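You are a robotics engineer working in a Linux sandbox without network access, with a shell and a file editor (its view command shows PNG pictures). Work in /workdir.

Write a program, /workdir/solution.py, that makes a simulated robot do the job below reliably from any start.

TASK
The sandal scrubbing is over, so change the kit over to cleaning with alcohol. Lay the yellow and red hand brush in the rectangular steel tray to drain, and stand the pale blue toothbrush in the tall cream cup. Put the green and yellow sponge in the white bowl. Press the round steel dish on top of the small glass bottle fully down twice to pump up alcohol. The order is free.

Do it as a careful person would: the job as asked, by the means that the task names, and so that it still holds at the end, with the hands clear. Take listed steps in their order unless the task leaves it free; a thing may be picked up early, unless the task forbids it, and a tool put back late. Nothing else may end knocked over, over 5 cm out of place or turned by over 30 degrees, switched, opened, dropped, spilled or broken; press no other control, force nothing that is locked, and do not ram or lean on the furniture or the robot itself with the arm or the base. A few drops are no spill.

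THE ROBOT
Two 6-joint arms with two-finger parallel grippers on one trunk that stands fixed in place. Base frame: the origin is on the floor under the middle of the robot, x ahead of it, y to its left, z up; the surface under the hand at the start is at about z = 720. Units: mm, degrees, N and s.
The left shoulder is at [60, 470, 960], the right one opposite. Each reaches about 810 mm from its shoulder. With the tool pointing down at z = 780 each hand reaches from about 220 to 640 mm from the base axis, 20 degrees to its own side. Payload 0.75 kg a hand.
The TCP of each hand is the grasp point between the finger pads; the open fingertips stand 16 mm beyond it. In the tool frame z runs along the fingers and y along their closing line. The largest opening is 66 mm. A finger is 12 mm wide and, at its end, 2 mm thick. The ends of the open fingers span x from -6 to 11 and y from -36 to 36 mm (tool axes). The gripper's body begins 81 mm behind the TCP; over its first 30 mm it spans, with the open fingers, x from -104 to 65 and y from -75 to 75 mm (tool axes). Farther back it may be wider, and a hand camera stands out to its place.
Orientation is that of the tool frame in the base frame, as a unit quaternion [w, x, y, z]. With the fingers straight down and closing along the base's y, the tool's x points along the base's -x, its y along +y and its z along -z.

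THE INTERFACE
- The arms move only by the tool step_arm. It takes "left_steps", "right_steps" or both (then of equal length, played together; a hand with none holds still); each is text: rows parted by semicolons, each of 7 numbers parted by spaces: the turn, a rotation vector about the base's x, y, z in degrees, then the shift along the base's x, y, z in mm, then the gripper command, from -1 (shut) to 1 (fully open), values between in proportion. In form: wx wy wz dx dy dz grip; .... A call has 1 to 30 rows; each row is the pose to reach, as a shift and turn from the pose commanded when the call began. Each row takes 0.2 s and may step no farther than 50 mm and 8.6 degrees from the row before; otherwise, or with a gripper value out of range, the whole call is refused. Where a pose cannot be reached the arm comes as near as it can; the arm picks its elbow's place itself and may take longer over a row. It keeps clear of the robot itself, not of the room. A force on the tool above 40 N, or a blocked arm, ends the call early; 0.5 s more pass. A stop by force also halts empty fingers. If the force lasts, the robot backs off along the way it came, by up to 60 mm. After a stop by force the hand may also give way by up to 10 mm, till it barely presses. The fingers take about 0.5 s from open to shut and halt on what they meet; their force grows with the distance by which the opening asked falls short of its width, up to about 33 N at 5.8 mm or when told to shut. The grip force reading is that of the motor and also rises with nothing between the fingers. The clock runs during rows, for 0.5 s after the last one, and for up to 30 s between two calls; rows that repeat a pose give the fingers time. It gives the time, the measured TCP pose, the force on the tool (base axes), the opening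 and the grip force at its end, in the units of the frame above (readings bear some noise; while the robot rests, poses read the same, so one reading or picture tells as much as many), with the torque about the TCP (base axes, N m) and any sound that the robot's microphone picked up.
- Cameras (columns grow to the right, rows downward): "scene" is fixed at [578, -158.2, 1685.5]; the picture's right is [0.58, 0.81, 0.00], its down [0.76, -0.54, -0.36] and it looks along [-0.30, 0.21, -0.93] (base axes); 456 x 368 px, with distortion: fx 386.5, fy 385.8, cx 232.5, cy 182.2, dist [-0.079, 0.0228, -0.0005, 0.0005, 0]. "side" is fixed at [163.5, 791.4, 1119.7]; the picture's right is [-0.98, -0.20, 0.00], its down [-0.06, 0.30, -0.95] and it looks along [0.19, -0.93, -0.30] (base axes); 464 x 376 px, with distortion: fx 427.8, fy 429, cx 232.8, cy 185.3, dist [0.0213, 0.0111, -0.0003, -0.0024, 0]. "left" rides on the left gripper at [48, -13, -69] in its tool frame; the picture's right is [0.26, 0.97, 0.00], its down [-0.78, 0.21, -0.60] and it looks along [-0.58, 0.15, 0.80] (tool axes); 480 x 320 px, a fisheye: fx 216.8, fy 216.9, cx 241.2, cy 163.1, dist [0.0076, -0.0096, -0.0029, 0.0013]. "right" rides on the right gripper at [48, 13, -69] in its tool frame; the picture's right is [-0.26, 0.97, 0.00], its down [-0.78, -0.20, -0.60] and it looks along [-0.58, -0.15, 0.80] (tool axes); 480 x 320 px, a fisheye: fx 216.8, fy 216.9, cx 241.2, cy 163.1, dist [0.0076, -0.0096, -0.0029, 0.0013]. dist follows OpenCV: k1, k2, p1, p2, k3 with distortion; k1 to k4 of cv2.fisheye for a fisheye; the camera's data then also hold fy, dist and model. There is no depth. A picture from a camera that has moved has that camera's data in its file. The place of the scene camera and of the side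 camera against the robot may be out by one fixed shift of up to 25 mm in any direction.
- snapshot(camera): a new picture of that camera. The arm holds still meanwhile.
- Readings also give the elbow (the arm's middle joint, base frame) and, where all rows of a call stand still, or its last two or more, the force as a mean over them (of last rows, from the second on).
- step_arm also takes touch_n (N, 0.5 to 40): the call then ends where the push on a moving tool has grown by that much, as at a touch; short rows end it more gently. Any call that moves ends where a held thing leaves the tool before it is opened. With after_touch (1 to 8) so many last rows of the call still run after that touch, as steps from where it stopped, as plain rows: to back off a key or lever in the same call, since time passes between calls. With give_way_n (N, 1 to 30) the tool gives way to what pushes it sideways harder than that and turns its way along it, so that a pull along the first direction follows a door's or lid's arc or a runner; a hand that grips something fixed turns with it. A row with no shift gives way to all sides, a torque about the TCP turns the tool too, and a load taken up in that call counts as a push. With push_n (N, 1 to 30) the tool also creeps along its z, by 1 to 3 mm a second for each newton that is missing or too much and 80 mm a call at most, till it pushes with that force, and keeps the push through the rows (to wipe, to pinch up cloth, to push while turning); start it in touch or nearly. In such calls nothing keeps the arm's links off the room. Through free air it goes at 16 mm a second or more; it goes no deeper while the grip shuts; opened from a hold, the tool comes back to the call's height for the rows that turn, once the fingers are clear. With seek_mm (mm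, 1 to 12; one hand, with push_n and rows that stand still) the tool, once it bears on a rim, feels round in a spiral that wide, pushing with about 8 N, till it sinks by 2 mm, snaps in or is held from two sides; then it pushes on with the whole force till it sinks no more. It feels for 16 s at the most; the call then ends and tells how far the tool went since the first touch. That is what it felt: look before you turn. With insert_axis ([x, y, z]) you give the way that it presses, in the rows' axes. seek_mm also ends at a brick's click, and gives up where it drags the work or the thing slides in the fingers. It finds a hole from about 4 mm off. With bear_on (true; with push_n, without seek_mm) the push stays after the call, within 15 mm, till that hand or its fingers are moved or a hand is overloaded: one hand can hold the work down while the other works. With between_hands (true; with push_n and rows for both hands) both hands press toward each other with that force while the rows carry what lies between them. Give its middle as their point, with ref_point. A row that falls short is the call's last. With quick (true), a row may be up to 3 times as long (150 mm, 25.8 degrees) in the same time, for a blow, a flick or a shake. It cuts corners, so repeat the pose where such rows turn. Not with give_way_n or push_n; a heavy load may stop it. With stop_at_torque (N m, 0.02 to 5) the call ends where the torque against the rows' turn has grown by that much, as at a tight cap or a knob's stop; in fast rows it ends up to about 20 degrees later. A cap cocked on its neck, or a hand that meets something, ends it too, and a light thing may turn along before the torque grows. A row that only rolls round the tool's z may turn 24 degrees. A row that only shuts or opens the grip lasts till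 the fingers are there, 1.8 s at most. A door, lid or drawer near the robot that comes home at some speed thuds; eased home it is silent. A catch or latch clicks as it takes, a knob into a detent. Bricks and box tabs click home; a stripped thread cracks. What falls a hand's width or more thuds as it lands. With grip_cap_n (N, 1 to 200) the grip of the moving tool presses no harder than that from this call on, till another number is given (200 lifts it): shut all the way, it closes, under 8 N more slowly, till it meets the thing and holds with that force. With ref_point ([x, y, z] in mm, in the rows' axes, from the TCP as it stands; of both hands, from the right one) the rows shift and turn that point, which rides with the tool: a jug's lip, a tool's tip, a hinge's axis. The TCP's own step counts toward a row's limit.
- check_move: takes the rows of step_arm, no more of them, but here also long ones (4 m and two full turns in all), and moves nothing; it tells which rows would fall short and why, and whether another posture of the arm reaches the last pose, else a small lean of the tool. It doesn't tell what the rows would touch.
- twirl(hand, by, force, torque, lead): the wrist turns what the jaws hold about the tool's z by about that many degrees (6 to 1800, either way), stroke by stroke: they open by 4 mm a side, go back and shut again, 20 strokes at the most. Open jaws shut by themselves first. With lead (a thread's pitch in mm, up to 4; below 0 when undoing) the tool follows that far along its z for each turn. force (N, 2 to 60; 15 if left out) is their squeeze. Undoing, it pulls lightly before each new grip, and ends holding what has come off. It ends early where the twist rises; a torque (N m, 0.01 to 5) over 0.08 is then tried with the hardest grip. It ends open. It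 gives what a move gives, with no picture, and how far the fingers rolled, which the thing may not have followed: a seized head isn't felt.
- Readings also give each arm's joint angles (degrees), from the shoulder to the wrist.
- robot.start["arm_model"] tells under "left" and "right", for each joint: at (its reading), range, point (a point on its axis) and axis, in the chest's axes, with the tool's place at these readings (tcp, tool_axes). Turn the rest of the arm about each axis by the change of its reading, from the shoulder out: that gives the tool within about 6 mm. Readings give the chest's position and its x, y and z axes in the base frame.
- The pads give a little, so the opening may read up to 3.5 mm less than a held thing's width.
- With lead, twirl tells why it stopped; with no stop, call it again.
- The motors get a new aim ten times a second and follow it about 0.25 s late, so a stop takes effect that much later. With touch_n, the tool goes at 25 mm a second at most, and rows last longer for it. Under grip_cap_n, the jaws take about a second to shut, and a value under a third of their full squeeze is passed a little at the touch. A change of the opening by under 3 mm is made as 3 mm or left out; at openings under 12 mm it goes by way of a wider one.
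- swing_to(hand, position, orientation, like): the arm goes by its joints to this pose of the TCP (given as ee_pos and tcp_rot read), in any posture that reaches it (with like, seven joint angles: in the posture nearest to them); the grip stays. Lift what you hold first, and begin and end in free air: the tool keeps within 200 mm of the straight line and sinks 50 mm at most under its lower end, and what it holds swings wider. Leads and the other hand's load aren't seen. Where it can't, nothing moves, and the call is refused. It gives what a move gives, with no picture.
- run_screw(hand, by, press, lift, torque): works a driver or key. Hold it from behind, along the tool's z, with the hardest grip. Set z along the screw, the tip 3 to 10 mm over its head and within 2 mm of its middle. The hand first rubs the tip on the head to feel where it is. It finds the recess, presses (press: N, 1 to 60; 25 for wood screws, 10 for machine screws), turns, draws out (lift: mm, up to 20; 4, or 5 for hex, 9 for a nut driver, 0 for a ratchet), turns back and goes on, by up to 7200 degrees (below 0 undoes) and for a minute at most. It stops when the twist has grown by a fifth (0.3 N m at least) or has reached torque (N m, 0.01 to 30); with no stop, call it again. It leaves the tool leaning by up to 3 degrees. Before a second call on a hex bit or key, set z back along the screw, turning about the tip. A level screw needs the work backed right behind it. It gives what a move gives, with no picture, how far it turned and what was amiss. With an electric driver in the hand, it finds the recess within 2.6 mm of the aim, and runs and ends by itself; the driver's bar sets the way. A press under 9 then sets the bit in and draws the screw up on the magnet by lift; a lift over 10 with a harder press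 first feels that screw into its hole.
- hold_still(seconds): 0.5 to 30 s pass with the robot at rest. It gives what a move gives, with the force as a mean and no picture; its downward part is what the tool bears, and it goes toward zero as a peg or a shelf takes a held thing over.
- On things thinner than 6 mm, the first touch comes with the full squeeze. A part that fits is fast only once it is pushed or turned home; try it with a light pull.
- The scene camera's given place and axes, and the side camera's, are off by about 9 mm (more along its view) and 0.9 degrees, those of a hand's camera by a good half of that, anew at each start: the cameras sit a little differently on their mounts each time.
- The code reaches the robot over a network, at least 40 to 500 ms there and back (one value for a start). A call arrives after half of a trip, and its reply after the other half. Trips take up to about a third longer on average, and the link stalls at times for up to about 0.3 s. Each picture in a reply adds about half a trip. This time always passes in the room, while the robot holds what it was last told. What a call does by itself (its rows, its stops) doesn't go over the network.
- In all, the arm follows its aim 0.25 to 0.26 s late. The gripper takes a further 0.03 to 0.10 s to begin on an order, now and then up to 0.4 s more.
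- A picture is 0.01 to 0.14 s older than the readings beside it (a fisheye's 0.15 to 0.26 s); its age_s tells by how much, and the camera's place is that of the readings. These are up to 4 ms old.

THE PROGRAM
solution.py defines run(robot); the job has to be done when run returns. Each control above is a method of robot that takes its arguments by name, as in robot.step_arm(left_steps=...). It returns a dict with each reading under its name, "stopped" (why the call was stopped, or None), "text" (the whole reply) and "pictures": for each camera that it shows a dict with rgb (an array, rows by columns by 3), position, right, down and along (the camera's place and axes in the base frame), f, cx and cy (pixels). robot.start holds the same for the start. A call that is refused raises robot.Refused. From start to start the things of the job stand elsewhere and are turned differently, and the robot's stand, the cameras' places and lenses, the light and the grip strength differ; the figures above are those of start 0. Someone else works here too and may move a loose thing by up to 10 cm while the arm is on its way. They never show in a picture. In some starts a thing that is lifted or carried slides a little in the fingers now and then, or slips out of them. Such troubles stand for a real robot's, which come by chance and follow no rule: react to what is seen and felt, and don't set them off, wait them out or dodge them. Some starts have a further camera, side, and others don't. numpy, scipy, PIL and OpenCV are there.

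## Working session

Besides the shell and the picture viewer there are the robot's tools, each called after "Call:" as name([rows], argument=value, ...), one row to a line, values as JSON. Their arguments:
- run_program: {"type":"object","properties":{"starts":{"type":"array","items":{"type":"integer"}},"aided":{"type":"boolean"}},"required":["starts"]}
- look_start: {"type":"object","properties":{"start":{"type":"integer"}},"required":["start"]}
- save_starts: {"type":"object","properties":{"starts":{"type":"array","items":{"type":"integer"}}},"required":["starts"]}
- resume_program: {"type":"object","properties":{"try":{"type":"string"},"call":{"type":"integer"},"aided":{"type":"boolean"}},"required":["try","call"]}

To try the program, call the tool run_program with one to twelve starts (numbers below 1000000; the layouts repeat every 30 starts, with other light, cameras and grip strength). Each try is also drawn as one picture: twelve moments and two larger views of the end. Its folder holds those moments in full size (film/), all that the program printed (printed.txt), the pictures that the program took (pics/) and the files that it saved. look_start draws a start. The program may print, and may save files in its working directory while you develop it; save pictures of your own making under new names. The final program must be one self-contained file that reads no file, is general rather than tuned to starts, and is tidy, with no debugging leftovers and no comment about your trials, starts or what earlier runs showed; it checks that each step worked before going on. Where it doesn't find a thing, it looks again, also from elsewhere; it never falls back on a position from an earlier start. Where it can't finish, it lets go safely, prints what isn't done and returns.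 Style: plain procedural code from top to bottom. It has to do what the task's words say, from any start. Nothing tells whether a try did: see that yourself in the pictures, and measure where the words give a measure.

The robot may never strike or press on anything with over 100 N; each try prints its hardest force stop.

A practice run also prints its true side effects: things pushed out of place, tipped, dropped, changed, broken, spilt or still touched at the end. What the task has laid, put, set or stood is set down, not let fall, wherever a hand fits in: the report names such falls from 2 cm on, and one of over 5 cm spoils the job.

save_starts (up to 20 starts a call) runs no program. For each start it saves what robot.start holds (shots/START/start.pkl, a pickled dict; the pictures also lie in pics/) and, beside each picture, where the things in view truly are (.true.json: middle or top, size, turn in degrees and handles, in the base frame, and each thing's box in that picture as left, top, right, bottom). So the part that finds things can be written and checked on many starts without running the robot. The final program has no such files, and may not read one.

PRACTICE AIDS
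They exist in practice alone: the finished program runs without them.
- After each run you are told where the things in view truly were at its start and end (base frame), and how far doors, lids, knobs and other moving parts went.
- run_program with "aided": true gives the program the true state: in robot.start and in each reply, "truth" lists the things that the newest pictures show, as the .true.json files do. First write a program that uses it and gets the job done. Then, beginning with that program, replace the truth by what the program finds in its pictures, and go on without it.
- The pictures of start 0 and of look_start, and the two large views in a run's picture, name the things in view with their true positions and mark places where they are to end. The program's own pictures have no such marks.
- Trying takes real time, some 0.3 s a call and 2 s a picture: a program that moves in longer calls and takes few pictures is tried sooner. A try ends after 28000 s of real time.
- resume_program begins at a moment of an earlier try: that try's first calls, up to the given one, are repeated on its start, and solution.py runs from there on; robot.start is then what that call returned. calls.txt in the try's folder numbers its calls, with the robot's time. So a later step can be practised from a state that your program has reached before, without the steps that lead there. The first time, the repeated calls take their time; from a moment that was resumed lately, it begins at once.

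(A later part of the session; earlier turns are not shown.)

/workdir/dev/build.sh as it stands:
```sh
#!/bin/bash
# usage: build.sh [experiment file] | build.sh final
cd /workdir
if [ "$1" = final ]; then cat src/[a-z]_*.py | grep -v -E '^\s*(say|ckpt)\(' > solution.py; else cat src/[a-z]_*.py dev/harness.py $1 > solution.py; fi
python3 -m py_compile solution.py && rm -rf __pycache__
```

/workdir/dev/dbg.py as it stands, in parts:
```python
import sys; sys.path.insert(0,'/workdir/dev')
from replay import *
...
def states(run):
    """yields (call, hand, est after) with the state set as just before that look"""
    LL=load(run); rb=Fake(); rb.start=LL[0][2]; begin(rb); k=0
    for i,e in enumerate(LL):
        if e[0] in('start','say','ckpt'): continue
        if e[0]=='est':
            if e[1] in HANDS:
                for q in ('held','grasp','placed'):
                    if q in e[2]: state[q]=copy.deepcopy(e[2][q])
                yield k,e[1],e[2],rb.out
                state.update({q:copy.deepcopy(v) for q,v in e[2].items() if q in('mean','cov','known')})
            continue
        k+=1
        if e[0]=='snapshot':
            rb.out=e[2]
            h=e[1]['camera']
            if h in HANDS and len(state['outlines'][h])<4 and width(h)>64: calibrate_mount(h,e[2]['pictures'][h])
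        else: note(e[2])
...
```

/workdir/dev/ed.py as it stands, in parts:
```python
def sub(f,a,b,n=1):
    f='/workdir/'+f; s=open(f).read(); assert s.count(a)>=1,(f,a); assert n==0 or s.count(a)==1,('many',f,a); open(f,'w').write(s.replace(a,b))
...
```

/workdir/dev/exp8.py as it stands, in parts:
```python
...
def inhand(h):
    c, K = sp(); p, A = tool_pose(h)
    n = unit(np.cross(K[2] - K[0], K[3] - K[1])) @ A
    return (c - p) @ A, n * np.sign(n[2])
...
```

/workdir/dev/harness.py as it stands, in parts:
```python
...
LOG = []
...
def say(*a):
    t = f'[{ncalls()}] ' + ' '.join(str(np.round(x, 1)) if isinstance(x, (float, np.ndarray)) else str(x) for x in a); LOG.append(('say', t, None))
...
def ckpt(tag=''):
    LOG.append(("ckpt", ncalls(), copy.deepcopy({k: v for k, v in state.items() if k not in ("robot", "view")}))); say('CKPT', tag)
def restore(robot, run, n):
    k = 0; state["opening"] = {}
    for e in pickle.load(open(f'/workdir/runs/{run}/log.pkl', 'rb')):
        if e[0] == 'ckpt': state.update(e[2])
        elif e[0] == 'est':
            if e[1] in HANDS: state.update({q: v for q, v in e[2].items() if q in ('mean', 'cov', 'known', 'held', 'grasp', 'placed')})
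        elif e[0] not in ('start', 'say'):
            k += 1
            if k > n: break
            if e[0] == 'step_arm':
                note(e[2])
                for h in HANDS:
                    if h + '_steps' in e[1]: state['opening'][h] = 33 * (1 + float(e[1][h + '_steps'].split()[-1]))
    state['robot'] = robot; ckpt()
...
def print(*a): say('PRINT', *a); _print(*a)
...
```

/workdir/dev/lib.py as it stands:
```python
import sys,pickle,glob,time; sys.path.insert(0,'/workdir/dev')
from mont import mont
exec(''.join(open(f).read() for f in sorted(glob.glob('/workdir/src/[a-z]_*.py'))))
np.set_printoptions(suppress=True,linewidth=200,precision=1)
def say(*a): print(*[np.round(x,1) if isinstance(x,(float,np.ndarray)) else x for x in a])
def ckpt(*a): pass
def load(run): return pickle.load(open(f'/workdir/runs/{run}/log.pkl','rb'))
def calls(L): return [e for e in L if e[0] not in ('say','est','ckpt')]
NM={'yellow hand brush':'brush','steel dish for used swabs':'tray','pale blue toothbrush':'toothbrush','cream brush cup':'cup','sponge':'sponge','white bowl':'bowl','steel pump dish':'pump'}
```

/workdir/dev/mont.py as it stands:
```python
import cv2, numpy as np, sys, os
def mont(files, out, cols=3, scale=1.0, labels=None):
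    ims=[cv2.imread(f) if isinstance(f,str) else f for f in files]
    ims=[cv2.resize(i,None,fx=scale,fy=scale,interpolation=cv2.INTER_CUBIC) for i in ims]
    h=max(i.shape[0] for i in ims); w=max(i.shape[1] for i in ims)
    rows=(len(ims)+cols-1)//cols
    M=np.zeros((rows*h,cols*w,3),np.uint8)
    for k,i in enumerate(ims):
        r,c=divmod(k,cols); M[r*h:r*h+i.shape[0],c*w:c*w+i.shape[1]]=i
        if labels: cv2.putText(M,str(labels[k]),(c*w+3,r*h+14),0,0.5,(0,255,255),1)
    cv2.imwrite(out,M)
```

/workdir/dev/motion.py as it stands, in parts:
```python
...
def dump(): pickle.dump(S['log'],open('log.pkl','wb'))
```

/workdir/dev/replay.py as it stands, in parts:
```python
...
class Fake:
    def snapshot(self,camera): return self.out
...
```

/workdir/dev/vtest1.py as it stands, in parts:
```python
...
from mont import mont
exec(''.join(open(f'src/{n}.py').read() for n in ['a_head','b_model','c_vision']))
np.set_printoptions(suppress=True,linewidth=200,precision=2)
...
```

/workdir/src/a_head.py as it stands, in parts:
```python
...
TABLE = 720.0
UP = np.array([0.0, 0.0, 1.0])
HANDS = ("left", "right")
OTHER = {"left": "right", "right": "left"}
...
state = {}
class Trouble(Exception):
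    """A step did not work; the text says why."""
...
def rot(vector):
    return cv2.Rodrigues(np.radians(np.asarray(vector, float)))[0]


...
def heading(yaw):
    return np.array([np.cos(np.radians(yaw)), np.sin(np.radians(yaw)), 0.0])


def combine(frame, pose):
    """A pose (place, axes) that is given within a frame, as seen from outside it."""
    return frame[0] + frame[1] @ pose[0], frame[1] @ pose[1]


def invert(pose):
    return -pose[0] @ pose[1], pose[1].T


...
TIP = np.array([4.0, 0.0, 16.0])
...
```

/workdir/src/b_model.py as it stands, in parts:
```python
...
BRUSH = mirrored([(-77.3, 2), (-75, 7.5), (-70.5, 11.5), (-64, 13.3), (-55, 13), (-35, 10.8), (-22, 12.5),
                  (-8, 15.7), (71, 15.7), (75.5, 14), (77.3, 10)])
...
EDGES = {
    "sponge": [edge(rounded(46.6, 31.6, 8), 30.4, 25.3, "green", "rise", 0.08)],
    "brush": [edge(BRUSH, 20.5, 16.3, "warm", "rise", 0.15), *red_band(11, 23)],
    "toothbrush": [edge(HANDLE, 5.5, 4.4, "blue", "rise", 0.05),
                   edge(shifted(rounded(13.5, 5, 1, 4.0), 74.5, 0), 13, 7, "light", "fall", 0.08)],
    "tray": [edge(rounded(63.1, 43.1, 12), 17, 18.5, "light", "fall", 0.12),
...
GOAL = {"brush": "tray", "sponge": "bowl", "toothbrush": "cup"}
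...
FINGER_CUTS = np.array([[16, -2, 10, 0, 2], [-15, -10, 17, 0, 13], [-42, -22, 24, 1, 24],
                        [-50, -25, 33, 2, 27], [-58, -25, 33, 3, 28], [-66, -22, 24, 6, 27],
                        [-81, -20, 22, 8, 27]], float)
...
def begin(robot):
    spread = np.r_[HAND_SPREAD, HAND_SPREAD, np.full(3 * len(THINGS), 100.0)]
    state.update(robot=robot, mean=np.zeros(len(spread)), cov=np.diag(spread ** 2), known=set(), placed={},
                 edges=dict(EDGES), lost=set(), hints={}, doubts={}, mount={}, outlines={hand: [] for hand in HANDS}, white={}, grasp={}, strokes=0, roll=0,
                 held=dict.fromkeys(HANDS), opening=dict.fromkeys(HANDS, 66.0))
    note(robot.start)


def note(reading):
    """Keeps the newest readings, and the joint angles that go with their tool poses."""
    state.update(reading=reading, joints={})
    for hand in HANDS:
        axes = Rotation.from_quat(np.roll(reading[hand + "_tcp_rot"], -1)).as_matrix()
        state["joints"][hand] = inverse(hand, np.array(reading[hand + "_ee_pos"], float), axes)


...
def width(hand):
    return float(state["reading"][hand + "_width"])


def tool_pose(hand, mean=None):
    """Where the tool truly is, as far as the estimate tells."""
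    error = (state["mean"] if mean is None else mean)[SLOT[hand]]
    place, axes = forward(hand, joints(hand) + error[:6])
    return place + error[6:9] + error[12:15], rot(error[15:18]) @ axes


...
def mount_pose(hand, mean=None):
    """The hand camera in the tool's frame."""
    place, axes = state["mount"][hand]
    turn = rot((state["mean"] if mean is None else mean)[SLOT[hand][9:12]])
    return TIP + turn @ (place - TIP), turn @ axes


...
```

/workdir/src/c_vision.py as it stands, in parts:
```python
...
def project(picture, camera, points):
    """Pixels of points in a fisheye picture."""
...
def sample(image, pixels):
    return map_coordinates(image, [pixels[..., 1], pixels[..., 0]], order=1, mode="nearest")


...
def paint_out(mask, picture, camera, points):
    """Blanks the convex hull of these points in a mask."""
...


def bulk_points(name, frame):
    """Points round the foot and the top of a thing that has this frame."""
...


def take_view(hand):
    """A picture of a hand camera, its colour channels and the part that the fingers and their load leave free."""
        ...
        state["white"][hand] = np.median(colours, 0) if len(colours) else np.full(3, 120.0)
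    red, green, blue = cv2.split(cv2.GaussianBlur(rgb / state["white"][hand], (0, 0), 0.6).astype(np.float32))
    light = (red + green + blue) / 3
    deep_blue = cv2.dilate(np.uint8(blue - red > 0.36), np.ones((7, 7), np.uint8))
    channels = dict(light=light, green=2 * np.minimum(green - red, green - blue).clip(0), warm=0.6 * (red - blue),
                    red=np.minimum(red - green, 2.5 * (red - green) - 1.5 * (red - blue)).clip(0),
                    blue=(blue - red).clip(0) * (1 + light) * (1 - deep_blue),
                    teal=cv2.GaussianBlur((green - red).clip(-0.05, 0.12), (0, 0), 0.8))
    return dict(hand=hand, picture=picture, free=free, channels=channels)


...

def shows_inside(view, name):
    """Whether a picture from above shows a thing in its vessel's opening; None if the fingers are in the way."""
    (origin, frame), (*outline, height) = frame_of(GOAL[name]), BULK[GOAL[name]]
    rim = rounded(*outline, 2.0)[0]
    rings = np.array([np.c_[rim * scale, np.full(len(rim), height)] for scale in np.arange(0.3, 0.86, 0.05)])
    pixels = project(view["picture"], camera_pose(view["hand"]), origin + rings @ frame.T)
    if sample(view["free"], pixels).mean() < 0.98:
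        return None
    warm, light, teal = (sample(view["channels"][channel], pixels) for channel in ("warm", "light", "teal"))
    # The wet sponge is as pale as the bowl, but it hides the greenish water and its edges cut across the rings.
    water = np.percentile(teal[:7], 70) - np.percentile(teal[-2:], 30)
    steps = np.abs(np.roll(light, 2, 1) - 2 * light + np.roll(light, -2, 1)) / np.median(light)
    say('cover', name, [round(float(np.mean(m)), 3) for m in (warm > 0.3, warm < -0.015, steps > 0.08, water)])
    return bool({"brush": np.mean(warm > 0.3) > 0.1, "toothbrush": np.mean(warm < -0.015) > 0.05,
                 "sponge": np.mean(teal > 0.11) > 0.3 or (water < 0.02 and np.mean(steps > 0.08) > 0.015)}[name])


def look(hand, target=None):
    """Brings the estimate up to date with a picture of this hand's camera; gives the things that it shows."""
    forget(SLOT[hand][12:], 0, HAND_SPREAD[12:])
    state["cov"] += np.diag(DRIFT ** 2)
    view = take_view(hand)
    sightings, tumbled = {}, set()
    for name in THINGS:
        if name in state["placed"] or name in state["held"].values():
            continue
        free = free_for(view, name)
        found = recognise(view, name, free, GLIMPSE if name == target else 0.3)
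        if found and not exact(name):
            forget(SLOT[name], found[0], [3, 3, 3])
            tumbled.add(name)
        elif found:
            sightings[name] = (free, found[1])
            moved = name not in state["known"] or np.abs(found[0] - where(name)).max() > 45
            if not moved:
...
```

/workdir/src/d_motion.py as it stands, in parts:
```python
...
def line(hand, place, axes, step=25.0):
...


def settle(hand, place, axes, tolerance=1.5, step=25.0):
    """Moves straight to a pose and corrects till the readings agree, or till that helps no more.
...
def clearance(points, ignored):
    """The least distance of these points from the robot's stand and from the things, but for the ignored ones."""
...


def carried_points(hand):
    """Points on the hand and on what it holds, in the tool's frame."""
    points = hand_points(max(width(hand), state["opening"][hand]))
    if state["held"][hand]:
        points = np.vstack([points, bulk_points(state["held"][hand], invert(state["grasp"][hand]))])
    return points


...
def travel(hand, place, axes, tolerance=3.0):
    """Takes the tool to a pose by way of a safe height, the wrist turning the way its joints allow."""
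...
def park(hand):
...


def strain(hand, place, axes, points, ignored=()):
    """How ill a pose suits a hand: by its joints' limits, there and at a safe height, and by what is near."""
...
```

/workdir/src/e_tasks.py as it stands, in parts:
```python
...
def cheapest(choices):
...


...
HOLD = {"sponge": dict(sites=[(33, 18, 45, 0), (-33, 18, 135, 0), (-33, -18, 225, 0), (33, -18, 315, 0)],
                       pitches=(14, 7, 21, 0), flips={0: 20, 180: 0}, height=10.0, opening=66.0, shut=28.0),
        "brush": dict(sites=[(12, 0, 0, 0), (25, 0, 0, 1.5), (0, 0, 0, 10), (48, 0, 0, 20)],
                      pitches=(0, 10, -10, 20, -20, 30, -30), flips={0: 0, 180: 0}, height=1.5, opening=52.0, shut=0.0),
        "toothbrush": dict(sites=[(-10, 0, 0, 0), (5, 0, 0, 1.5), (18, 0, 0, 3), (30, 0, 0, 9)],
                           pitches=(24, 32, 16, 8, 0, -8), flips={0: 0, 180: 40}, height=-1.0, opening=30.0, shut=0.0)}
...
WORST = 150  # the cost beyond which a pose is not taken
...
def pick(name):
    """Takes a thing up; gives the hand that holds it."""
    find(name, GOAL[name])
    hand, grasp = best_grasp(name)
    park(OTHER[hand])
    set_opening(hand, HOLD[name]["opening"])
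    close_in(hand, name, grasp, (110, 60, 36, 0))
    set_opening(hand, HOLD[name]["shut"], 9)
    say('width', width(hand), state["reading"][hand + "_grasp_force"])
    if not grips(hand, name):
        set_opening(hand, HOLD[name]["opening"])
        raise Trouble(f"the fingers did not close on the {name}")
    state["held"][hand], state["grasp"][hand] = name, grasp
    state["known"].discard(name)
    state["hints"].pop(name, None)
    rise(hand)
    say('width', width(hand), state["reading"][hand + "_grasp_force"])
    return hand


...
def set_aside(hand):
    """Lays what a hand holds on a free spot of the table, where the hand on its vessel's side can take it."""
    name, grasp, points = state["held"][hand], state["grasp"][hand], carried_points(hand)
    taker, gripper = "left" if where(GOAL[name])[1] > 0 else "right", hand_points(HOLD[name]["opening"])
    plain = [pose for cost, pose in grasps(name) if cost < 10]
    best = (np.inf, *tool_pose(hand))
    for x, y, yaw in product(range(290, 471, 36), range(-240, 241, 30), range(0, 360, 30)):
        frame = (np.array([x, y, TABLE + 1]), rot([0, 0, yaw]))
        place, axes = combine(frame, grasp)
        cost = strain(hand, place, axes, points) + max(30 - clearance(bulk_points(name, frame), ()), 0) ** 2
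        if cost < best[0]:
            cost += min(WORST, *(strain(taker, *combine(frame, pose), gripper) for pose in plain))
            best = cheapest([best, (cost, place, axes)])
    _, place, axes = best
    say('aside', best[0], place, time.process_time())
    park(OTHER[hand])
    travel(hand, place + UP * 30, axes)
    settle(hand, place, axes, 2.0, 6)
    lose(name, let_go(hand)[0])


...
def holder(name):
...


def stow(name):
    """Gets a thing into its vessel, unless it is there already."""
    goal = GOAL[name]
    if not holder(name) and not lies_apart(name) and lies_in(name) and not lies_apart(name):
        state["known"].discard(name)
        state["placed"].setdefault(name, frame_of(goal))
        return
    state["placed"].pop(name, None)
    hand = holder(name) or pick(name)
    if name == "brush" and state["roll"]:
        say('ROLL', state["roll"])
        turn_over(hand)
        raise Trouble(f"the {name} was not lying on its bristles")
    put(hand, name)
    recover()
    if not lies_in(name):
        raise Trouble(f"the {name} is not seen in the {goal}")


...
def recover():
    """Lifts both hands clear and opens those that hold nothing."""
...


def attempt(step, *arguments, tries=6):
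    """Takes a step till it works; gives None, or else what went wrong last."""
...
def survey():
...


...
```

```bash
cd /workdir && cat dev/replay.py | head -30; cat > dev/inhand.py <<'EOF'
import sys,pickle,glob; sys.path.insert(0,'/workdir/dev')
from dbg import *
import dbg
rows=[]
for run in sorted(sum([glob.glob('/workdir/runs/'+a) for a in sys.argv[1:]],[])):
    run=run.split('/')[-1]
    try:
        for k,h,est,out in states(run):
            name=state['held'][h]
            if name:
                rows.append(dict(run=run,k=k,hand=h,name=name,grasp=state['grasp'][h],picture=out['pictures'][h],mount=mount_pose(h),width=width(h),truth=[t for t in out.get('truth',[]) if NM.get(t['name'])==name],tool=est['tool']))
    except Exception as e: print(run,repr(e))
pickle.dump(rows,open('/tmp/inhand.pkl','wb')); print(len(rows))
EOF
python3 dev/inhand.py '016*' '020*' '029*' '033*' '031*'
```

```text
# replays the looks of a run offline
import sys; sys.path.insert(0,'/workdir/dev')
from lib import *
class Fake:
    def snapshot(self,camera): return self.out
def replay(run,upto=10**9,hook=None):
    L=calls(load(run)); rb=Fake(); rb.start=L[0][2]; begin(rb)
    for k,(name,a,out) in enumerate(L[1:upto+1],1):
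        if name!='snapshot': note(out)
        elif a['camera'] in HANDS:
            rb.out=out; (hook or (lambda k,h: print(k,look(h))))(k,a['camera'])
689
```

```bash
cd /workdir && cat > dev/inhand2.py <<'EOF'
import sys,pickle; sys.path.insert(0,'/workdir/dev')
from lib import *
R=[r for r in pickle.load(open('/tmp/inhand.pkl','rb')) if r['name']==sys.argv[1]]
seen=set(); ims=[]; lab=[]
cnt={}
for r in R:
    cnt[r['run']]=cnt.get(r['run'],0)+1
    if cnt[r['run']]!=int(sys.argv[2]): continue
    im=(255*(r['picture']['rgb'][...,::-1]/255.)**.7).astype(np.uint8).copy()
    fr=invert(r['grasp']); n=r['name']
    for p,z in ((EDGES[n][0]['points'],{'brush':22,'toothbrush':5,'sponge':30}[n]),):
        px=project(r['picture'],r['mount'],fr[0]+np.c_[p,np.full(len(p),z)]@fr[1].T)
        for q in px: cv2.circle(im,tuple(q.round().astype(int).tolist()),1,(0,255,0),-1)
    ims.append(im[:,60:420]); lab.append(r['run'][1:3]+'_'+r['run'][9:]+'/'+str(r['k']))
mont(ims[-32:],'/workdir/view/a.png',8,0.65,lab[-32:])
EOF
python3 dev/inhand2.py brush 2
```

```text
(no output)
```

View /workdir/view/a.png

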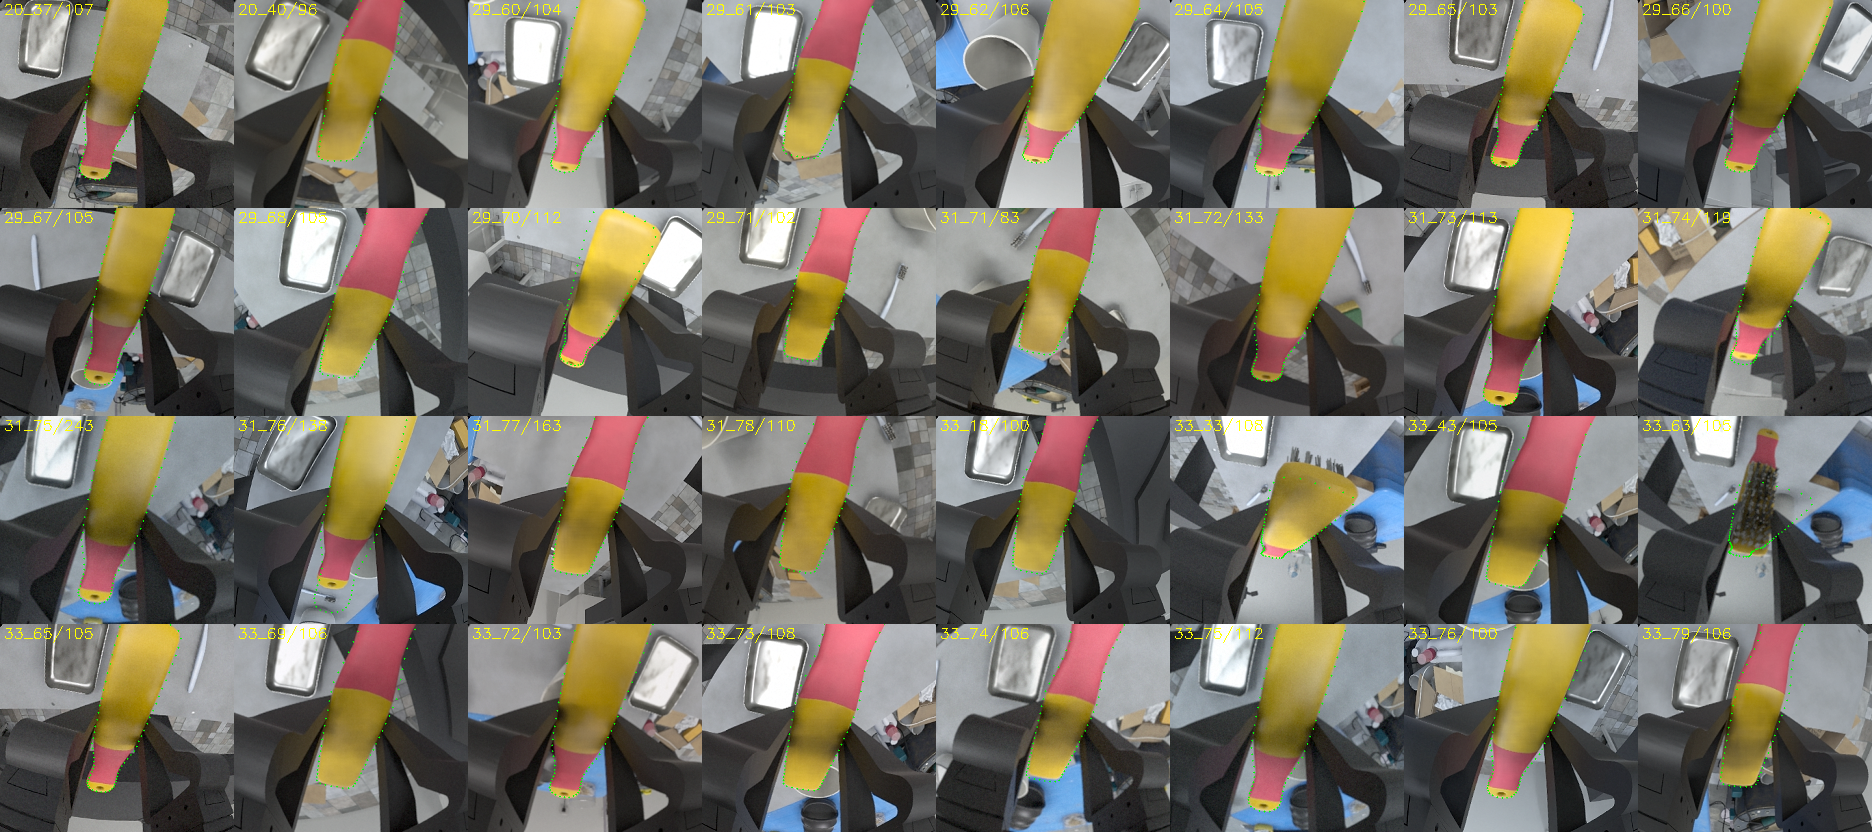

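```bash
cd /workdir && cat > dev/inhand3.py <<'EOF'
import sys,pickle; sys.path.insert(0,'/workdir/dev')
from lib import *
R=[r for r in pickle.load(open('/tmp/inhand.pkl','rb')) if r['name']=='brush']
def share(r,th=0):
    picture=r['picture']; rgb=picture['rgb'].astype(np.float32)
    rows, columns = np.indices(rgb.shape[:2])
    free = (np.hypot(columns - picture["cx"], rows - picture["cy"]) < 230).astype(np.uint8); free[[0,-1]]=0
    cuts = np.array([[[x, y + r['width'] / 2, z] for x in (x0, x1) for y in (y0, y1)] for z, x0, x1, y0, y1 in FINGER_CUTS])
    for side in (1, -1):
        for a, b in zip(cuts, cuts[1:]): paint_out(free, picture, r['mount'], np.vstack([a, b]) * [1, side, 1])
    fr=combine((np.zeros(3),rot([0,th,0])),invert(r['grasp']))
    P=np.vstack([np.c_[BRUSH[0]*[0.92,s],np.full(len(BRUSH[0]),22)] for s in (0.7,0.25)])
    px=project(picture,r['mount'],fr[0]+P@fr[1].T)
    sat=(rgb[...,0]-rgb[...,2])/(rgb[...,0]+rgb[...,2]+10)
    v=sample(free,px)>0
    return np.mean(sample(sat,px)[v]>0.12) if v.any() else -1, v.mean()
out=[]
for r in R:
    s=[share(r,t)[0] for t in (0,-45,-30,-15,15,30,45)]; out.append(s)
    if s[0]<0.92: print(r['run'],r['k'],np.round(s,2).tolist(),round(share(r)[1],2),r['truth'] and r['truth'][0]['tilt'])
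out=np.array(out); np.set_printoptions(precision=2)
print(np.percentile(out[out[:,0]>.85],[0,10,50,90,100],axis=0))
EOF
python3 dev/inhand3.py
```

```text
020_start18 139 [0.64, 0.66, 0.61, 0.61, 0.7, 0.65, 0.49] 0.79 178
020_start18 141 [0.5, 0.66, 0.67, 0.65, 0.51, 0.51, 0.35] 0.79 174
020_start18 146 [0.5, 0.58, 0.53, 0.5, 0.55, 0.54, 0.41] 0.79 174
020_start18 150 [0.5, 0.61, 0.57, 0.53, 0.46, 0.59, 0.48] 0.75 171
020_start18 154 [0.53, 0.64, 0.58, 0.55, 0.54, 0.63, 0.51] 0.75 172
020_start18 157 [0.6, 0.67, 0.61, 0.56, 0.73, 0.72, 0.76] 0.75 174
020_start18 158 [0.57, 0.67, 0.6, 0.56, 0.72, 0.72, 0.77] 0.75 174
020_start18 160 [0.49, 0.7, 0.7, 0.67, 0.49, 0.58, 0.47] 0.75 172
020_start18 163 [0.5, 0.61, 0.55, 0.51, 0.55, 0.61, 0.49] 0.75 172
020_start18 165 [0.54, 0.61, 0.56, 0.52, 0.53, 0.61, 0.48] 0.75 172
020_start18 169 [0.52, 0.64, 0.58, 0.54, 0.56, 0.63, 0.5] 0.75 171
020_start18 256 [0.76, 0.63, 0.61, 0.62, 0.9, 0.71, 0.4] 0.81 171
020_start18 259 [0.63, 0.59, 0.54, 0.57, 0.85, 0.66, 0.44] 0.81 170
020_start18 263 [0.63, 0.6, 0.55, 0.56, 0.83, 0.59, 0.37] 0.81 169
020_start18 266 [0.59, 0.58, 0.53, 0.55, 0.78, 0.53, 0.38] 0.81 169
020_start18 269 [0.59, 0.57, 0.52, 0.52, 0.74, 0.56, 0.38] 0.81 169
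031_start71 37 [0.22, 0.08, 0.15, 0.2, 0.26, 0.27, 0.18] 0.29 80
031_start72 61 [0.31, 0.0, 0.25, 0.29, 0.26, 0.21, 0.0] 0.26 178
031_start74 115 [0.9, 0.61, 0.66, 0.73, 0.94, 0.88, 1.0] 0.96 0
031_start76 136 [0.73, 0.8, 0.79, 0.75, 0.92, 0.96, 0.92] 0.85 17
031_start76 138 [0.71, 0.79, 0.79, 0.74, 0.92, 0.95, 0.92] 0.85 10
031_start76 142 [0.71, 0.79, 0.78, 0.73, 0.92, 0.96, 0.92] 0.85 10
031_start76 145 [0.71, 0.79, 0.79, 0.73, 0.92, 0.95, 0.92] 0.85 10
031_start76 150 [0.82, 0.82, 0.81, 0.77, 1.0, 0.94, 0.91] 0.85 5
031_start77 63 [0.03, 0.0, 0.0, 0.0, 0.16, 0.23, 0.11] 0.26 80
031_start78 37 [0.0, 0.0, 0.0, 0.0, 0.0, 0.0, 0.0] 0.24 80
033_start33 119 [0.88, 0.31, 0.36, 0.51, 1.0, 0.93, 0.84] 0.94 5
033_start33 125 [0.89, 0.32, 0.34, 0.51, 1.0, 0.94, 0.84] 0.94 6
033_start33 129 [0.89, 0.31, 0.34, 0.5, 1.0, 0.93, 0.84] 0.94 5
033_start33 133 [0.88, 0.31, 0.34, 0.5, 1.0, 0.93, 0.84] 0.94 6
033_start33 137 [0.86, 0.31, 0.35, 0.5, 1.0, 0.93, 0.84] 0.94 5
033_start63 103 [0.65, 0.19, 0.24, 0.3, 0.36, 0.5, 0.45] 0.87 93
033_start63 105 [0.57, 0.25, 0.22, 0.27, 0.45, 0.5, 0.49] 0.87 88
033_start63 116 [0.07, 0.24, 0.34, 0.16, 0.11, 0.04, 0.22] 0.92 39
033_start63 119 [0.09, 0.26, 0.39, 0.19, 0.13, 0.12, 0.23] 0.92 77
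033_start63 121 [0.11, 0.22, 0.41, 0.2, 0.21, 0.12, 0.32] 0.89 79
033_start63 123 [0.14, 0.24, 0.41, 0.22, 0.19, 0.11, 0.34] 0.89 78
033_start63 125 [0.15, 0.26, 0.39, 0.21, 0.2, 0.17, 0.33] 0.89 78
033_start63 126 [0.14, 0.25, 0.41, 0.21, 0.17, 0.23, 0.32] 0.88 78
033_start63 129 [0.15, 0.22, 0.38, 0.15, 0.12, 0.11, 0.32] 0.88 41
033_start63 133 [0.02, 0.19, 0.35, 0.17, 0.12, 0.08, 0.09] 0.89 40
033_start63 136 [0.01, 0.19, 0.3, 0.24, 0.01, 0.0, 0.07] 0.87 28
033_start63 139 [0.0, 0.16, 0.23, 0.25, 0.0, 0.02, 0.1] 0.87 21
[[0.86 0.31 0.34 0.5  0.92 0.82 0.75]
 [1.   0.64 0.65 0.73 0.93 0.86 0.82]
 [1.   0.77 0.76 0.82 0.96 0.89 0.86]
 [1.   0.85 0.84 0.88 1.   0.94 0.91]
 [1.   0.98 1.   1.   1.   1.   1.  ]]
```

```bash
cd /workdir && cat > dev/inhand3.py <<'EOF'
import sys,pickle; sys.path.insert(0,'/workdir/dev')
from lib import *
R=[r for r in pickle.load(open('/tmp/inhand.pkl','rb')) if r['name']=='brush']
def share(r,th=0):
    picture=r['picture']; rgb=cv2.GaussianBlur(picture['rgb'].astype(np.float32),(0,0),.6)
    rows, columns = np.indices(rgb.shape[:2])
    free = (np.hypot(columns - picture["cx"], rows - picture["cy"]) < 230).astype(np.uint8); free[[0,-1]]=0
    cuts = np.array([[[x, y + r['width'] / 2, z] for x in (x0, x1) for y in (y0, y1)] for z, x0, x1, y0, y1 in FINGER_CUTS])
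    for side in (1, -1):
        for a, b in zip(cuts, cuts[1:]): paint_out(free, picture, r['mount'], np.vstack([a, b]) * [1, side, 1])
    fr=combine((np.zeros(3),rot([0,th,0])),invert(r['grasp']))
    P=np.c_[BRUSH[0],np.full(len(BRUSH[0]),21)]
    px=project(picture,r['mount'],fr[0]+P@fr[1].T)
    sat=(rgb[...,0]-rgb[...,2])/(rgb[...,0]+rgb[...,2]+10)>0.2
    sil=cv2.fillPoly(np.zeros_like(free),[px.round().astype(np.int32)],1)
    zone=cv2.dilate(sil,np.ones((41,41),np.uint8))
    return (sat&(sil*free>0)).sum()/((sat&(zone*free>0))|(sil*free>0)).sum()
out=[]
for r in R:
    s=[share(r,t) for t in (0,-60,-45,-30,-15,15,30,45,60)]; out.append(s)
    if s[0]<0.8: print(r['run'],r['k'],np.round(s,2).tolist(),r['truth'] and r['truth'][0]['tilt'])
out=np.array(out); np.set_printoptions(precision=2)
print(np.percentile(out[out[:,0]>.7],[0,10,50,90,100],axis=0))
EOF
python3 dev/inhand3.py
```

```text
020_start18 139 [0.66, 0.36, 0.46, 0.55, 0.62, 0.65, 0.54, 0.35, 0.16] 178
020_start18 141 [0.58, 0.34, 0.44, 0.54, 0.6, 0.59, 0.52, 0.34, 0.14] 174
020_start18 146 [0.61, 0.3, 0.41, 0.5, 0.56, 0.6, 0.53, 0.34, 0.1] 174
020_start18 150 [0.6, 0.31, 0.41, 0.5, 0.56, 0.59, 0.52, 0.33, 0.09] 171
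020_start18 154 [0.62, 0.32, 0.42, 0.52, 0.58, 0.61, 0.53, 0.34, 0.11] 172
020_start18 157 [0.66, 0.37, 0.47, 0.56, 0.62, 0.66, 0.57, 0.35, 0.14] 174
020_start18 158 [0.66, 0.37, 0.47, 0.56, 0.62, 0.66, 0.57, 0.35, 0.14] 174
020_start18 160 [0.57, 0.36, 0.46, 0.55, 0.59, 0.59, 0.52, 0.33, 0.15] 172
020_start18 163 [0.6, 0.32, 0.42, 0.5, 0.57, 0.6, 0.52, 0.33, 0.1] 172
020_start18 165 [0.61, 0.32, 0.42, 0.51, 0.57, 0.61, 0.53, 0.34, 0.1] 172
020_start18 169 [0.63, 0.33, 0.43, 0.52, 0.59, 0.62, 0.53, 0.34, 0.11] 171
020_start18 256 [0.71, 0.35, 0.46, 0.53, 0.61, 0.71, 0.56, 0.28, 0.12] 171
020_start18 259 [0.7, 0.33, 0.45, 0.52, 0.6, 0.72, 0.56, 0.28, 0.11] 170
020_start18 263 [0.68, 0.33, 0.44, 0.51, 0.59, 0.7, 0.55, 0.28, 0.1] 169
020_start18 266 [0.67, 0.32, 0.43, 0.5, 0.57, 0.69, 0.55, 0.28, 0.09] 169
020_start18 269 [0.66, 0.31, 0.42, 0.49, 0.57, 0.7, 0.56, 0.28, 0.08] 169
031_start71 37 [0.17, 0.0, 0.05, 0.1, 0.14, 0.17, 0.15, 0.13, 0.0] 80
031_start72 61 [0.26, 0.01, 0.05, 0.12, 0.21, 0.24, 0.15, 0.0, nan] 178
031_start77 63 [0.06, 0.0, 0.0, 0.0, 0.0, 0.17, 0.13, 0.08, 0.0] 80
031_start78 37 [0.0, 0.0, 0.0, 0.0, 0.0, 0.0, 0.0, 0.03, 0.05] 80
033_start33 106 [0.77, 0.5, 0.52, 0.59, 0.73, 0.39, 0.55, 0.44, 0.43] 2
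033_start33 108 [0.76, 0.5, 0.52, 0.59, 0.72, 0.4, 0.56, 0.42, 0.41] 8
033_start33 111 [0.76, 0.5, 0.52, 0.59, 0.73, 0.39, 0.56, 0.41, 0.41] 7
033_start33 114 [0.77, 0.5, 0.53, 0.59, 0.73, 0.39, 0.56, 0.42, 0.41] 7
033_start33 119 [0.78, 0.48, 0.5, 0.56, 0.69, 0.39, 0.56, 0.4, 0.4] 5
033_start33 122 [0.79, 0.5, 0.51, 0.56, 0.69, 0.38, 0.59, 0.42, 0.43] 33
033_start33 123 [0.79, 0.5, 0.51, 0.57, 0.69, 0.38, 0.59, 0.43, 0.44] 33
033_start33 125 [0.78, 0.48, 0.5, 0.55, 0.67, 0.39, 0.56, 0.41, 0.41] 6
033_start33 129 [0.79, 0.47, 0.49, 0.55, 0.68, 0.39, 0.56, 0.4, 0.4] 5
033_start33 133 [0.78, 0.48, 0.5, 0.56, 0.68, 0.39, 0.55, 0.4, 0.4] 6
033_start33 137 [0.78, 0.48, 0.5, 0.56, 0.68, 0.39, 0.55, 0.4, 0.4] 5
033_start63 103 [0.24, 0.2, 0.22, 0.24, 0.24, 0.21, 0.25, 0.27, 0.22] 93
033_start63 105 [0.27, 0.22, 0.24, 0.25, 0.25, 0.21, 0.39, 0.28, 0.24] 88
033_start63 116 [0.03, 0.13, 0.12, 0.1, 0.03, 0.03, 0.03, 0.14, 0.22] 39
033_start63 119 [0.04, 0.15, 0.13, 0.11, 0.04, 0.07, 0.02, 0.16, 0.26] 77
033_start63 121 [0.07, 0.16, 0.14, 0.12, 0.06, 0.07, 0.06, 0.15, 0.28] 79
033_start63 123 [0.07, 0.16, 0.14, 0.12, 0.06, 0.06, 0.06, 0.16, 0.29] 78
033_start63 125 [0.07, 0.16, 0.14, 0.12, 0.06, 0.06, 0.05, 0.15, 0.28] 78
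033_start63 126 [0.07, 0.16, 0.14, 0.12, 0.06, 0.07, 0.06, 0.15, 0.28] 78
033_start63 129 [0.06, 0.14, 0.12, 0.11, 0.05, 0.05, 0.04, 0.12, 0.25] 41
033_start63 133 [0.01, 0.12, 0.1, 0.08, 0.02, 0.03, 0.01, 0.08, 0.21] 40
033_start63 136 [0.0, 0.11, 0.09, 0.08, 0.02, 0.0, 0.0, 0.13, 0.19] 28
033_start63 139 [0.0, 0.1, 0.09, 0.07, 0.02, 0.0, 0.0, 0.15, 0.17] 21
[[0.71 0.35 0.46 0.53 0.61 0.38 0.48 0.08 0.12]
 [0.91 0.51 0.57 0.66 0.78 0.77 0.56 0.29 0.3 ]
 [0.97 0.56 0.62 0.72 0.83 0.82 0.67 0.44 0.4 ]
 [0.98 0.61 0.66 0.75 0.86 0.85 0.73 0.58 0.54]
 [0.98 0.76 0.77 0.85 0.9  0.94 0.84 0.68 0.61]]/workdir/dev/inhand3.py:17: RuntimeWarning: invalid value encountered in scalar divide
  return (sat&(sil*free>0)).sum()/((sat&(zone*free>0))|(sil*free>0)).sum()
```

```bash
cd /workdir && python3 dev/inhand2.py toothbrush 3
```

```text
(no output)
```

View /workdir/view/a.png

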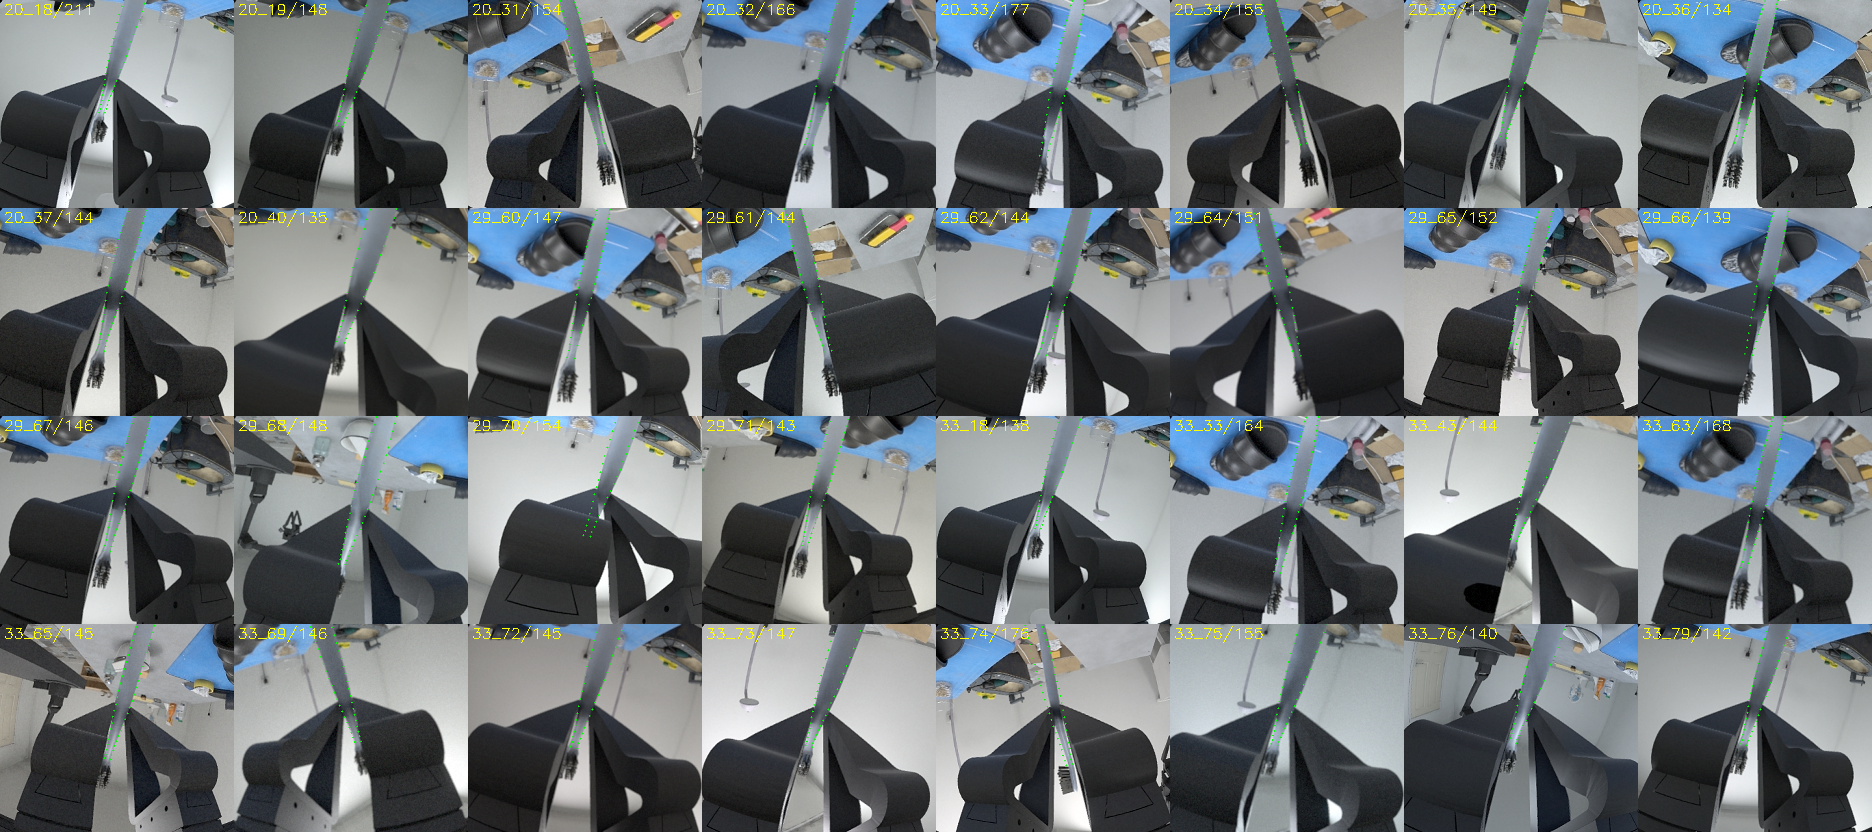

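```bash
cd /workdir && cat dev/ed.py && cat dev/exp13.py dev/exp14.py && cat > /tmp/e.py <<'EOF'
import sys; sys.path.insert(0,'/workdir/dev')
from ed import *
sub('b_model','''    state.update(robot=robot, mean=np.zeros(len(spread)), cov=np.diag(spread ** 2), known=set(), placed={},
                 edges=dict(EDGES), lost=set(), hints={}, doubts={}, mount={}, outlines={hand: [] for hand in HANDS}, white={}, grasp={}, strokes=0, roll=0,
                 held=dict.fromkeys(HANDS), opening=dict.fromkeys(HANDS, 66.0))
''','''    state.update(robot=robot, mean=np.zeros(len(spread)), cov=np.diag(spread ** 2), strokes=0)
    state.update(known=set(), lost=set(), placed={}, edges=dict(EDGES), hints={}, doubts={}, roll=0)
    state.update(mount={}, outlines={hand: [] for hand in HANDS}, white={})
    state.update(opening=dict.fromkeys(HANDS, 66.0), held=dict.fromkeys(HANDS), grasp={}, dangling=False)
''')
sub('c_vision','''    if state["held"][hand]:
        paint_out(free, picture, mount_pose(hand), bulk_points(''','''    past_fingers = free.copy()
    if state["held"][hand]:
        paint_out(free, picture, mount_pose(hand), bulk_points(''')
sub('c_vision','picture=picture, free=free, channels=channels)','picture=picture, free=free, past_fingers=past_fingers, channels=channels)')
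sub('c_vision','''def shows_inside(view, name):''','''def shows_brush_held(view):
    """Whether the brush sits in the fingers as it was taken: its colours fill its outline and end there."""
    place, axes = invert(state["grasp"][view["hand"]])
    back = place + np.c_[BRUSH[0], np.full(len(BRUSH[0]), 21)] @ axes.T
    pixels = project(view["picture"], mount_pose(view["hand"]), back).round().astype(np.int32)
    outline = cv2.fillPoly(np.zeros_like(view["free"]), [pixels], 1) & view["past_fingers"]
    coloured = view["channels"]["warm"] > 0.3 * view["channels"]["light"] + 0.02
    coloured = coloured & cv2.dilate(outline, np.ones((41, 41), np.uint8))
    say('held', round(float(np.sum(coloured & outline) / np.sum(coloured | outline)), 2))
    return np.sum(coloured & outline) >= 0.62 * np.sum(coloured | outline)


def shows_inside(view, name):''')
sub('c_vision','''    view = take_view(hand)
    sightings, tumbled = {}, set()
''','''    view = take_view(hand)
    if state["held"][hand] == "brush" and not state["roll"] and not shows_brush_held(view):
        state["dangling"] = True
        raise Trouble("the brush has turned in the fingers")
    sightings, tumbled = {}, set()
''')
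sub('d_motion','''        points = np.vstack([points, bulk_points(state["held"][hand], invert(state["grasp"][hand]))])
''','''        load = invert(state["grasp"][hand])
        points = np.vstack([points, bulk_points(state["held"][hand], load)])
        if state["dangling"]:
            points = np.vstack([points, TIP - 135 * load[1][:, 2]])
''')
sub('e_tasks','''    state["held"][hand], state["grasp"][hand] = name, grasp
    state["known"].discard(name)''','''    state["held"][hand], state["grasp"][hand], state["dangling"] = name, grasp, False
    state["known"].discard(name)''')
sub('e_tasks','''    """Lays what a hand holds on a free spot of the table, where the hand on its vessel's side can take it."""
''','''    """Lays what a hand holds on a free spot of the table, where the hand on its vessel's side can take it.

    A brush that dangles comes in on a flat slope, so that its handle trails and it turns level again."""
''')
sub('e_tasks','''    best = (np.inf, *tool_pose(hand))
    for x, y, yaw in product(range(290, 471, 36), range(-240, 241, 30), range(0, 360, 30)):
        frame = (np.array([x, y, TABLE + 1]), rot([0, 0, yaw]))
        place, axes = combine(frame, grasp)
        cost = strain(hand, place, axes, points) + max(30 - clearance(bulk_points(name, frame), ()), 0) ** 2
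        if cost < best[0]:
            cost += min(WORST, *(strain(taker, *combine(frame, pose), gripper) for pose in plain))
            best = cheapest([best, (cost, place, axes)])
    _, place, axes = best
    say('aside', best[0], place, time.process_time())
    park(OTHER[hand])
    travel(hand, place + UP * 30, axes)
    settle(hand, place, axes, 2.0, 6)
''','''    run_up = 170 if state["dangling"] else 0
    best = (np.inf, *tool_pose(hand), 0)
    for x, y, yaw in product(range(290, 471, 36), range(-240, 241, 30), range(0, 360, 30)):
        frame = (np.array([x, y, TABLE + 1]), rot([0, 0, yaw]))
        place, axes = combine(frame, grasp)
        back, room = -run_up * heading(yaw), bulk_points(name, frame)
        cost = strain(hand, place, axes, points) + max(30 - clearance(np.vstack([room, room + 0.6 * back]), ()), 0) ** 2
        if cost < best[0]:
            cost += strain(hand, place + back + UP * 150, axes, points)
            cost += min(WORST, *(strain(taker, *combine(frame, pose), gripper) for pose in plain))
            best = cheapest([best, (cost, place, axes, back)])
    _, place, axes, back = best
    say('aside', best[0], place, back, time.process_time())
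    park(OTHER[hand])
    travel(hand, place + back + UP * 150, axes)
    line(hand, place + UP * 70, axes, 10)
    settle(hand, place, axes, 2.0, 6)
''')
sub('e_tasks','''    goal = GOAL[name]
    if not holder(name) and not lies_apart''','''    goal = GOAL[name]
    if holder(name) and state["dangling"]:
        set_aside(holder(name))
        recover()
    if not holder(name) and not lies_apart''')
EOF
python3 /tmp/e.py
```

```text
def sub(f,a,b,n=1):
    f='/workdir/'+f; s=open(f).read(); assert s.count(a)>=1,(f,a); assert n==0 or s.count(a)==1,('many',f,a); open(f,'w').write(s.replace(a,b))
def cut(f,a,b,new=''):
    f='/workdir/'+f; s=open(f).read(); i=s.index(a); j=s.index(b,i); open(f,'w').write(s[:i]+new+s[j:])
_rise = rise
DROPPED = set()
def rise(hand):
    name = state['held'][hand]
    if name and name not in DROPPED:
        DROPPED.add(name); rng = np.random.default_rng(int(abs(where(name)).sum() * 10))
        p, A = tool_pose(hand); h = rng.uniform(60, 120); line(hand, p + UP * h, A)
        ax = frame_of(name)[1][:, 0]; B = rot(ax * rng.choice([-1, 1]) * rng.uniform(10, 40)) @ A
        if strain(hand, p + UP * h, B, carried_points(hand)) < 60: line(hand, p + UP * h, B)
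        state['held'][hand] = None; o = state['opening'][hand]; set_opening(hand, 66); set_opening(hand, o); state['held'][hand] = name
        state['robot'].snapshot(camera='scene'); say('PRINT DROPPED', name, [(t.get('tilt'), t['centre']) for t in LOG[-1][2]['truth'] if t['name'] == {'brush': 'yellow hand brush', 'toothbrush': 'pale blue toothbrush', 'sponge': 'sponge'}[name]])
    return _rise(hand)
_rise = rise
DROPS = [0]
def rise(hand):
    name = state['held'][hand]
    if name and not state['roll'] and DROPS[0] > 0 and state['grasp'][hand][0][0] > -20:
        DROPS[0] -= 1; rng = np.random.default_rng(int(abs(where(name)).sum() * 10))
        p, A = tool_pose(hand); h = rng.uniform(90, 130); line(hand, p + UP * h, A)
        ax = frame_of(name)[1][:, 0]; Bs = [rot(ax * s * rng.uniform(25, 50)) @ A for s in (-1, 1)]
        line(hand, p + UP * h, min(Bs, key=lambda B: strain(hand, p + UP * h, B, carried_points(hand))))
        state['held'][hand] = None; o = state['opening'][hand]; set_opening(hand, 66); set_opening(hand, o); state['held'][hand] = name
        state['robot'].snapshot(camera='scene'); T = [t for t in LOG[-1][2]['truth'] if t['name'] == 'yellow hand brush']
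        say('PRINT DROPPED', name, [(t.get('tilt'), t['centre']) for t in T])
        if T and T[0]['tilt'] > 30: DROPS[0] = 0
    return _rise(hand)
def experiment(robot):
    begin(robot); survey(); DROPS[0] = 4
    ckpt(); attempt(stow, 'brush', tries=9); recover()Traceback (most recent call last):
  File "/tmp/e.py", line 3, in <module>
    sub('b_model','''    state.update(robot=robot, mean=np.zeros(len(spread)), cov=np.diag(spread ** 2), known=set(), placed={},
    ~~~^^^^^^^^^^^^^^^^^^^^^^^^^^^^^^^^^^^^^^^^^^^^^^^^^^^^^^^^^^^^^^^^^^^^^^^^^^^^^^^^^^^^^^^^^^^^^^^^^^^^^^^^^^^^^^^^^^^^^^^^^
                     edges=dict(EDGES), lost=set(), hints={}, doubts={}, mount={}, outlines={hand: [] for hand in HANDS}, white={}, grasp={}, strokes=0, roll=0,
                     ^^^^^^^^^^^^^^^^^^^^^^^^^^^^^^^^^^^^^^^^^^^^^^^^^^^^^^^^^^^^^^^^^^^^^^^^^^^^^^^^^^^^^^^^^^^^^^^^^^^^^^^^^^^^^^^^^^^^^^^^^^^^^^^^^^^^^^^^^^^
    ...<4 lines>...
        state.update(opening=dict.fromkeys(HANDS, 66.0), held=dict.fromkeys(HANDS), grasp={}, dangling=False)
        ^^^^^^^^^^^^^^^^^^^^^^^^^^^^^^^^^^^^^^^^^^^^^^^^^^^^^^^^^^^^^^^^^^^^^^^^^^^^^^^^^^^^^^^^^^^^^^^^^^^^^
    ''')
    ^^^^
  File "/workdir/dev/ed.py", line 2, in sub
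    f='/workdir/'+f; s=open(f).read(); assert s.count(a)>=1,(f,a); assert n==0 or s.count(a)==1,('many',f,a); open(f,'w').write(s.replace(a,b))
                       ~~~~^^^
FileNotFoundError: [Errno 2] No such file or directory: '/workdir/b_model'
```

```bash
cd /workdir && sed -i -E "s/^sub\('([a-e]_[a-z]+)'/sub('src\/\1.py'/" /tmp/e.py && python3 /tmp/e.py && cat > dev/exp16.py <<'EOF'
_rise = rise
TODO = [1]
SITES = HOLD['brush']['sites']
def btruth():
    state['robot'].snapshot(camera='scene'); T = [t for t in LOG[-1][2]['truth'] if t['name'] == 'yellow hand brush']
    if not T:
        state['robot'].snapshot(camera='side' if 'side' in state['robot'].start['pictures'] else holder('brush')); T = [t for t in LOG[-1][2]['truth'] if t['name'] == 'yellow hand brush']
    return T[0] if T else dict(tilt=-1, centre=None)
def rise(hand):
    name = state['held'][hand]
    _rise(hand)
    if name and TODO[0]:
        TODO[0] = 0; HOLD['brush']['sites'] = SITES
        p, A = tool_pose(hand); line(hand, p + UP * 20, A)
        for cap in (8, 5, 3, 2, 1.4, 1):
            note(state['robot'].step_arm(**{hand + '_steps': ';'.join(['0 0 0 0 0 0 -1'] * 4)}, grip_cap_n=cap))
            t = btruth(); say('cap', cap, width(hand), state['reading'][hand + '_grasp_force'], t['tilt'], t['centre'])
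            if t['tilt'] > 35: break
        note(state['robot'].step_arm(**{hand + '_steps': ';'.join(['0 0 0 0 0 0 -1'] * 6)}, grip_cap_n=200))
        t = btruth(); say('PRINT PIVOT', width(hand), t['tilt'], t['centre'])
def experiment(robot):
    begin(robot); survey(); HOLD['brush']['sites'] = [(52, 0, 0, 0)]
    ckpt(); attempt(stow, 'brush'); recover()
EOF
dev/build.sh dev/exp16.py
```

```text
(no output)
```

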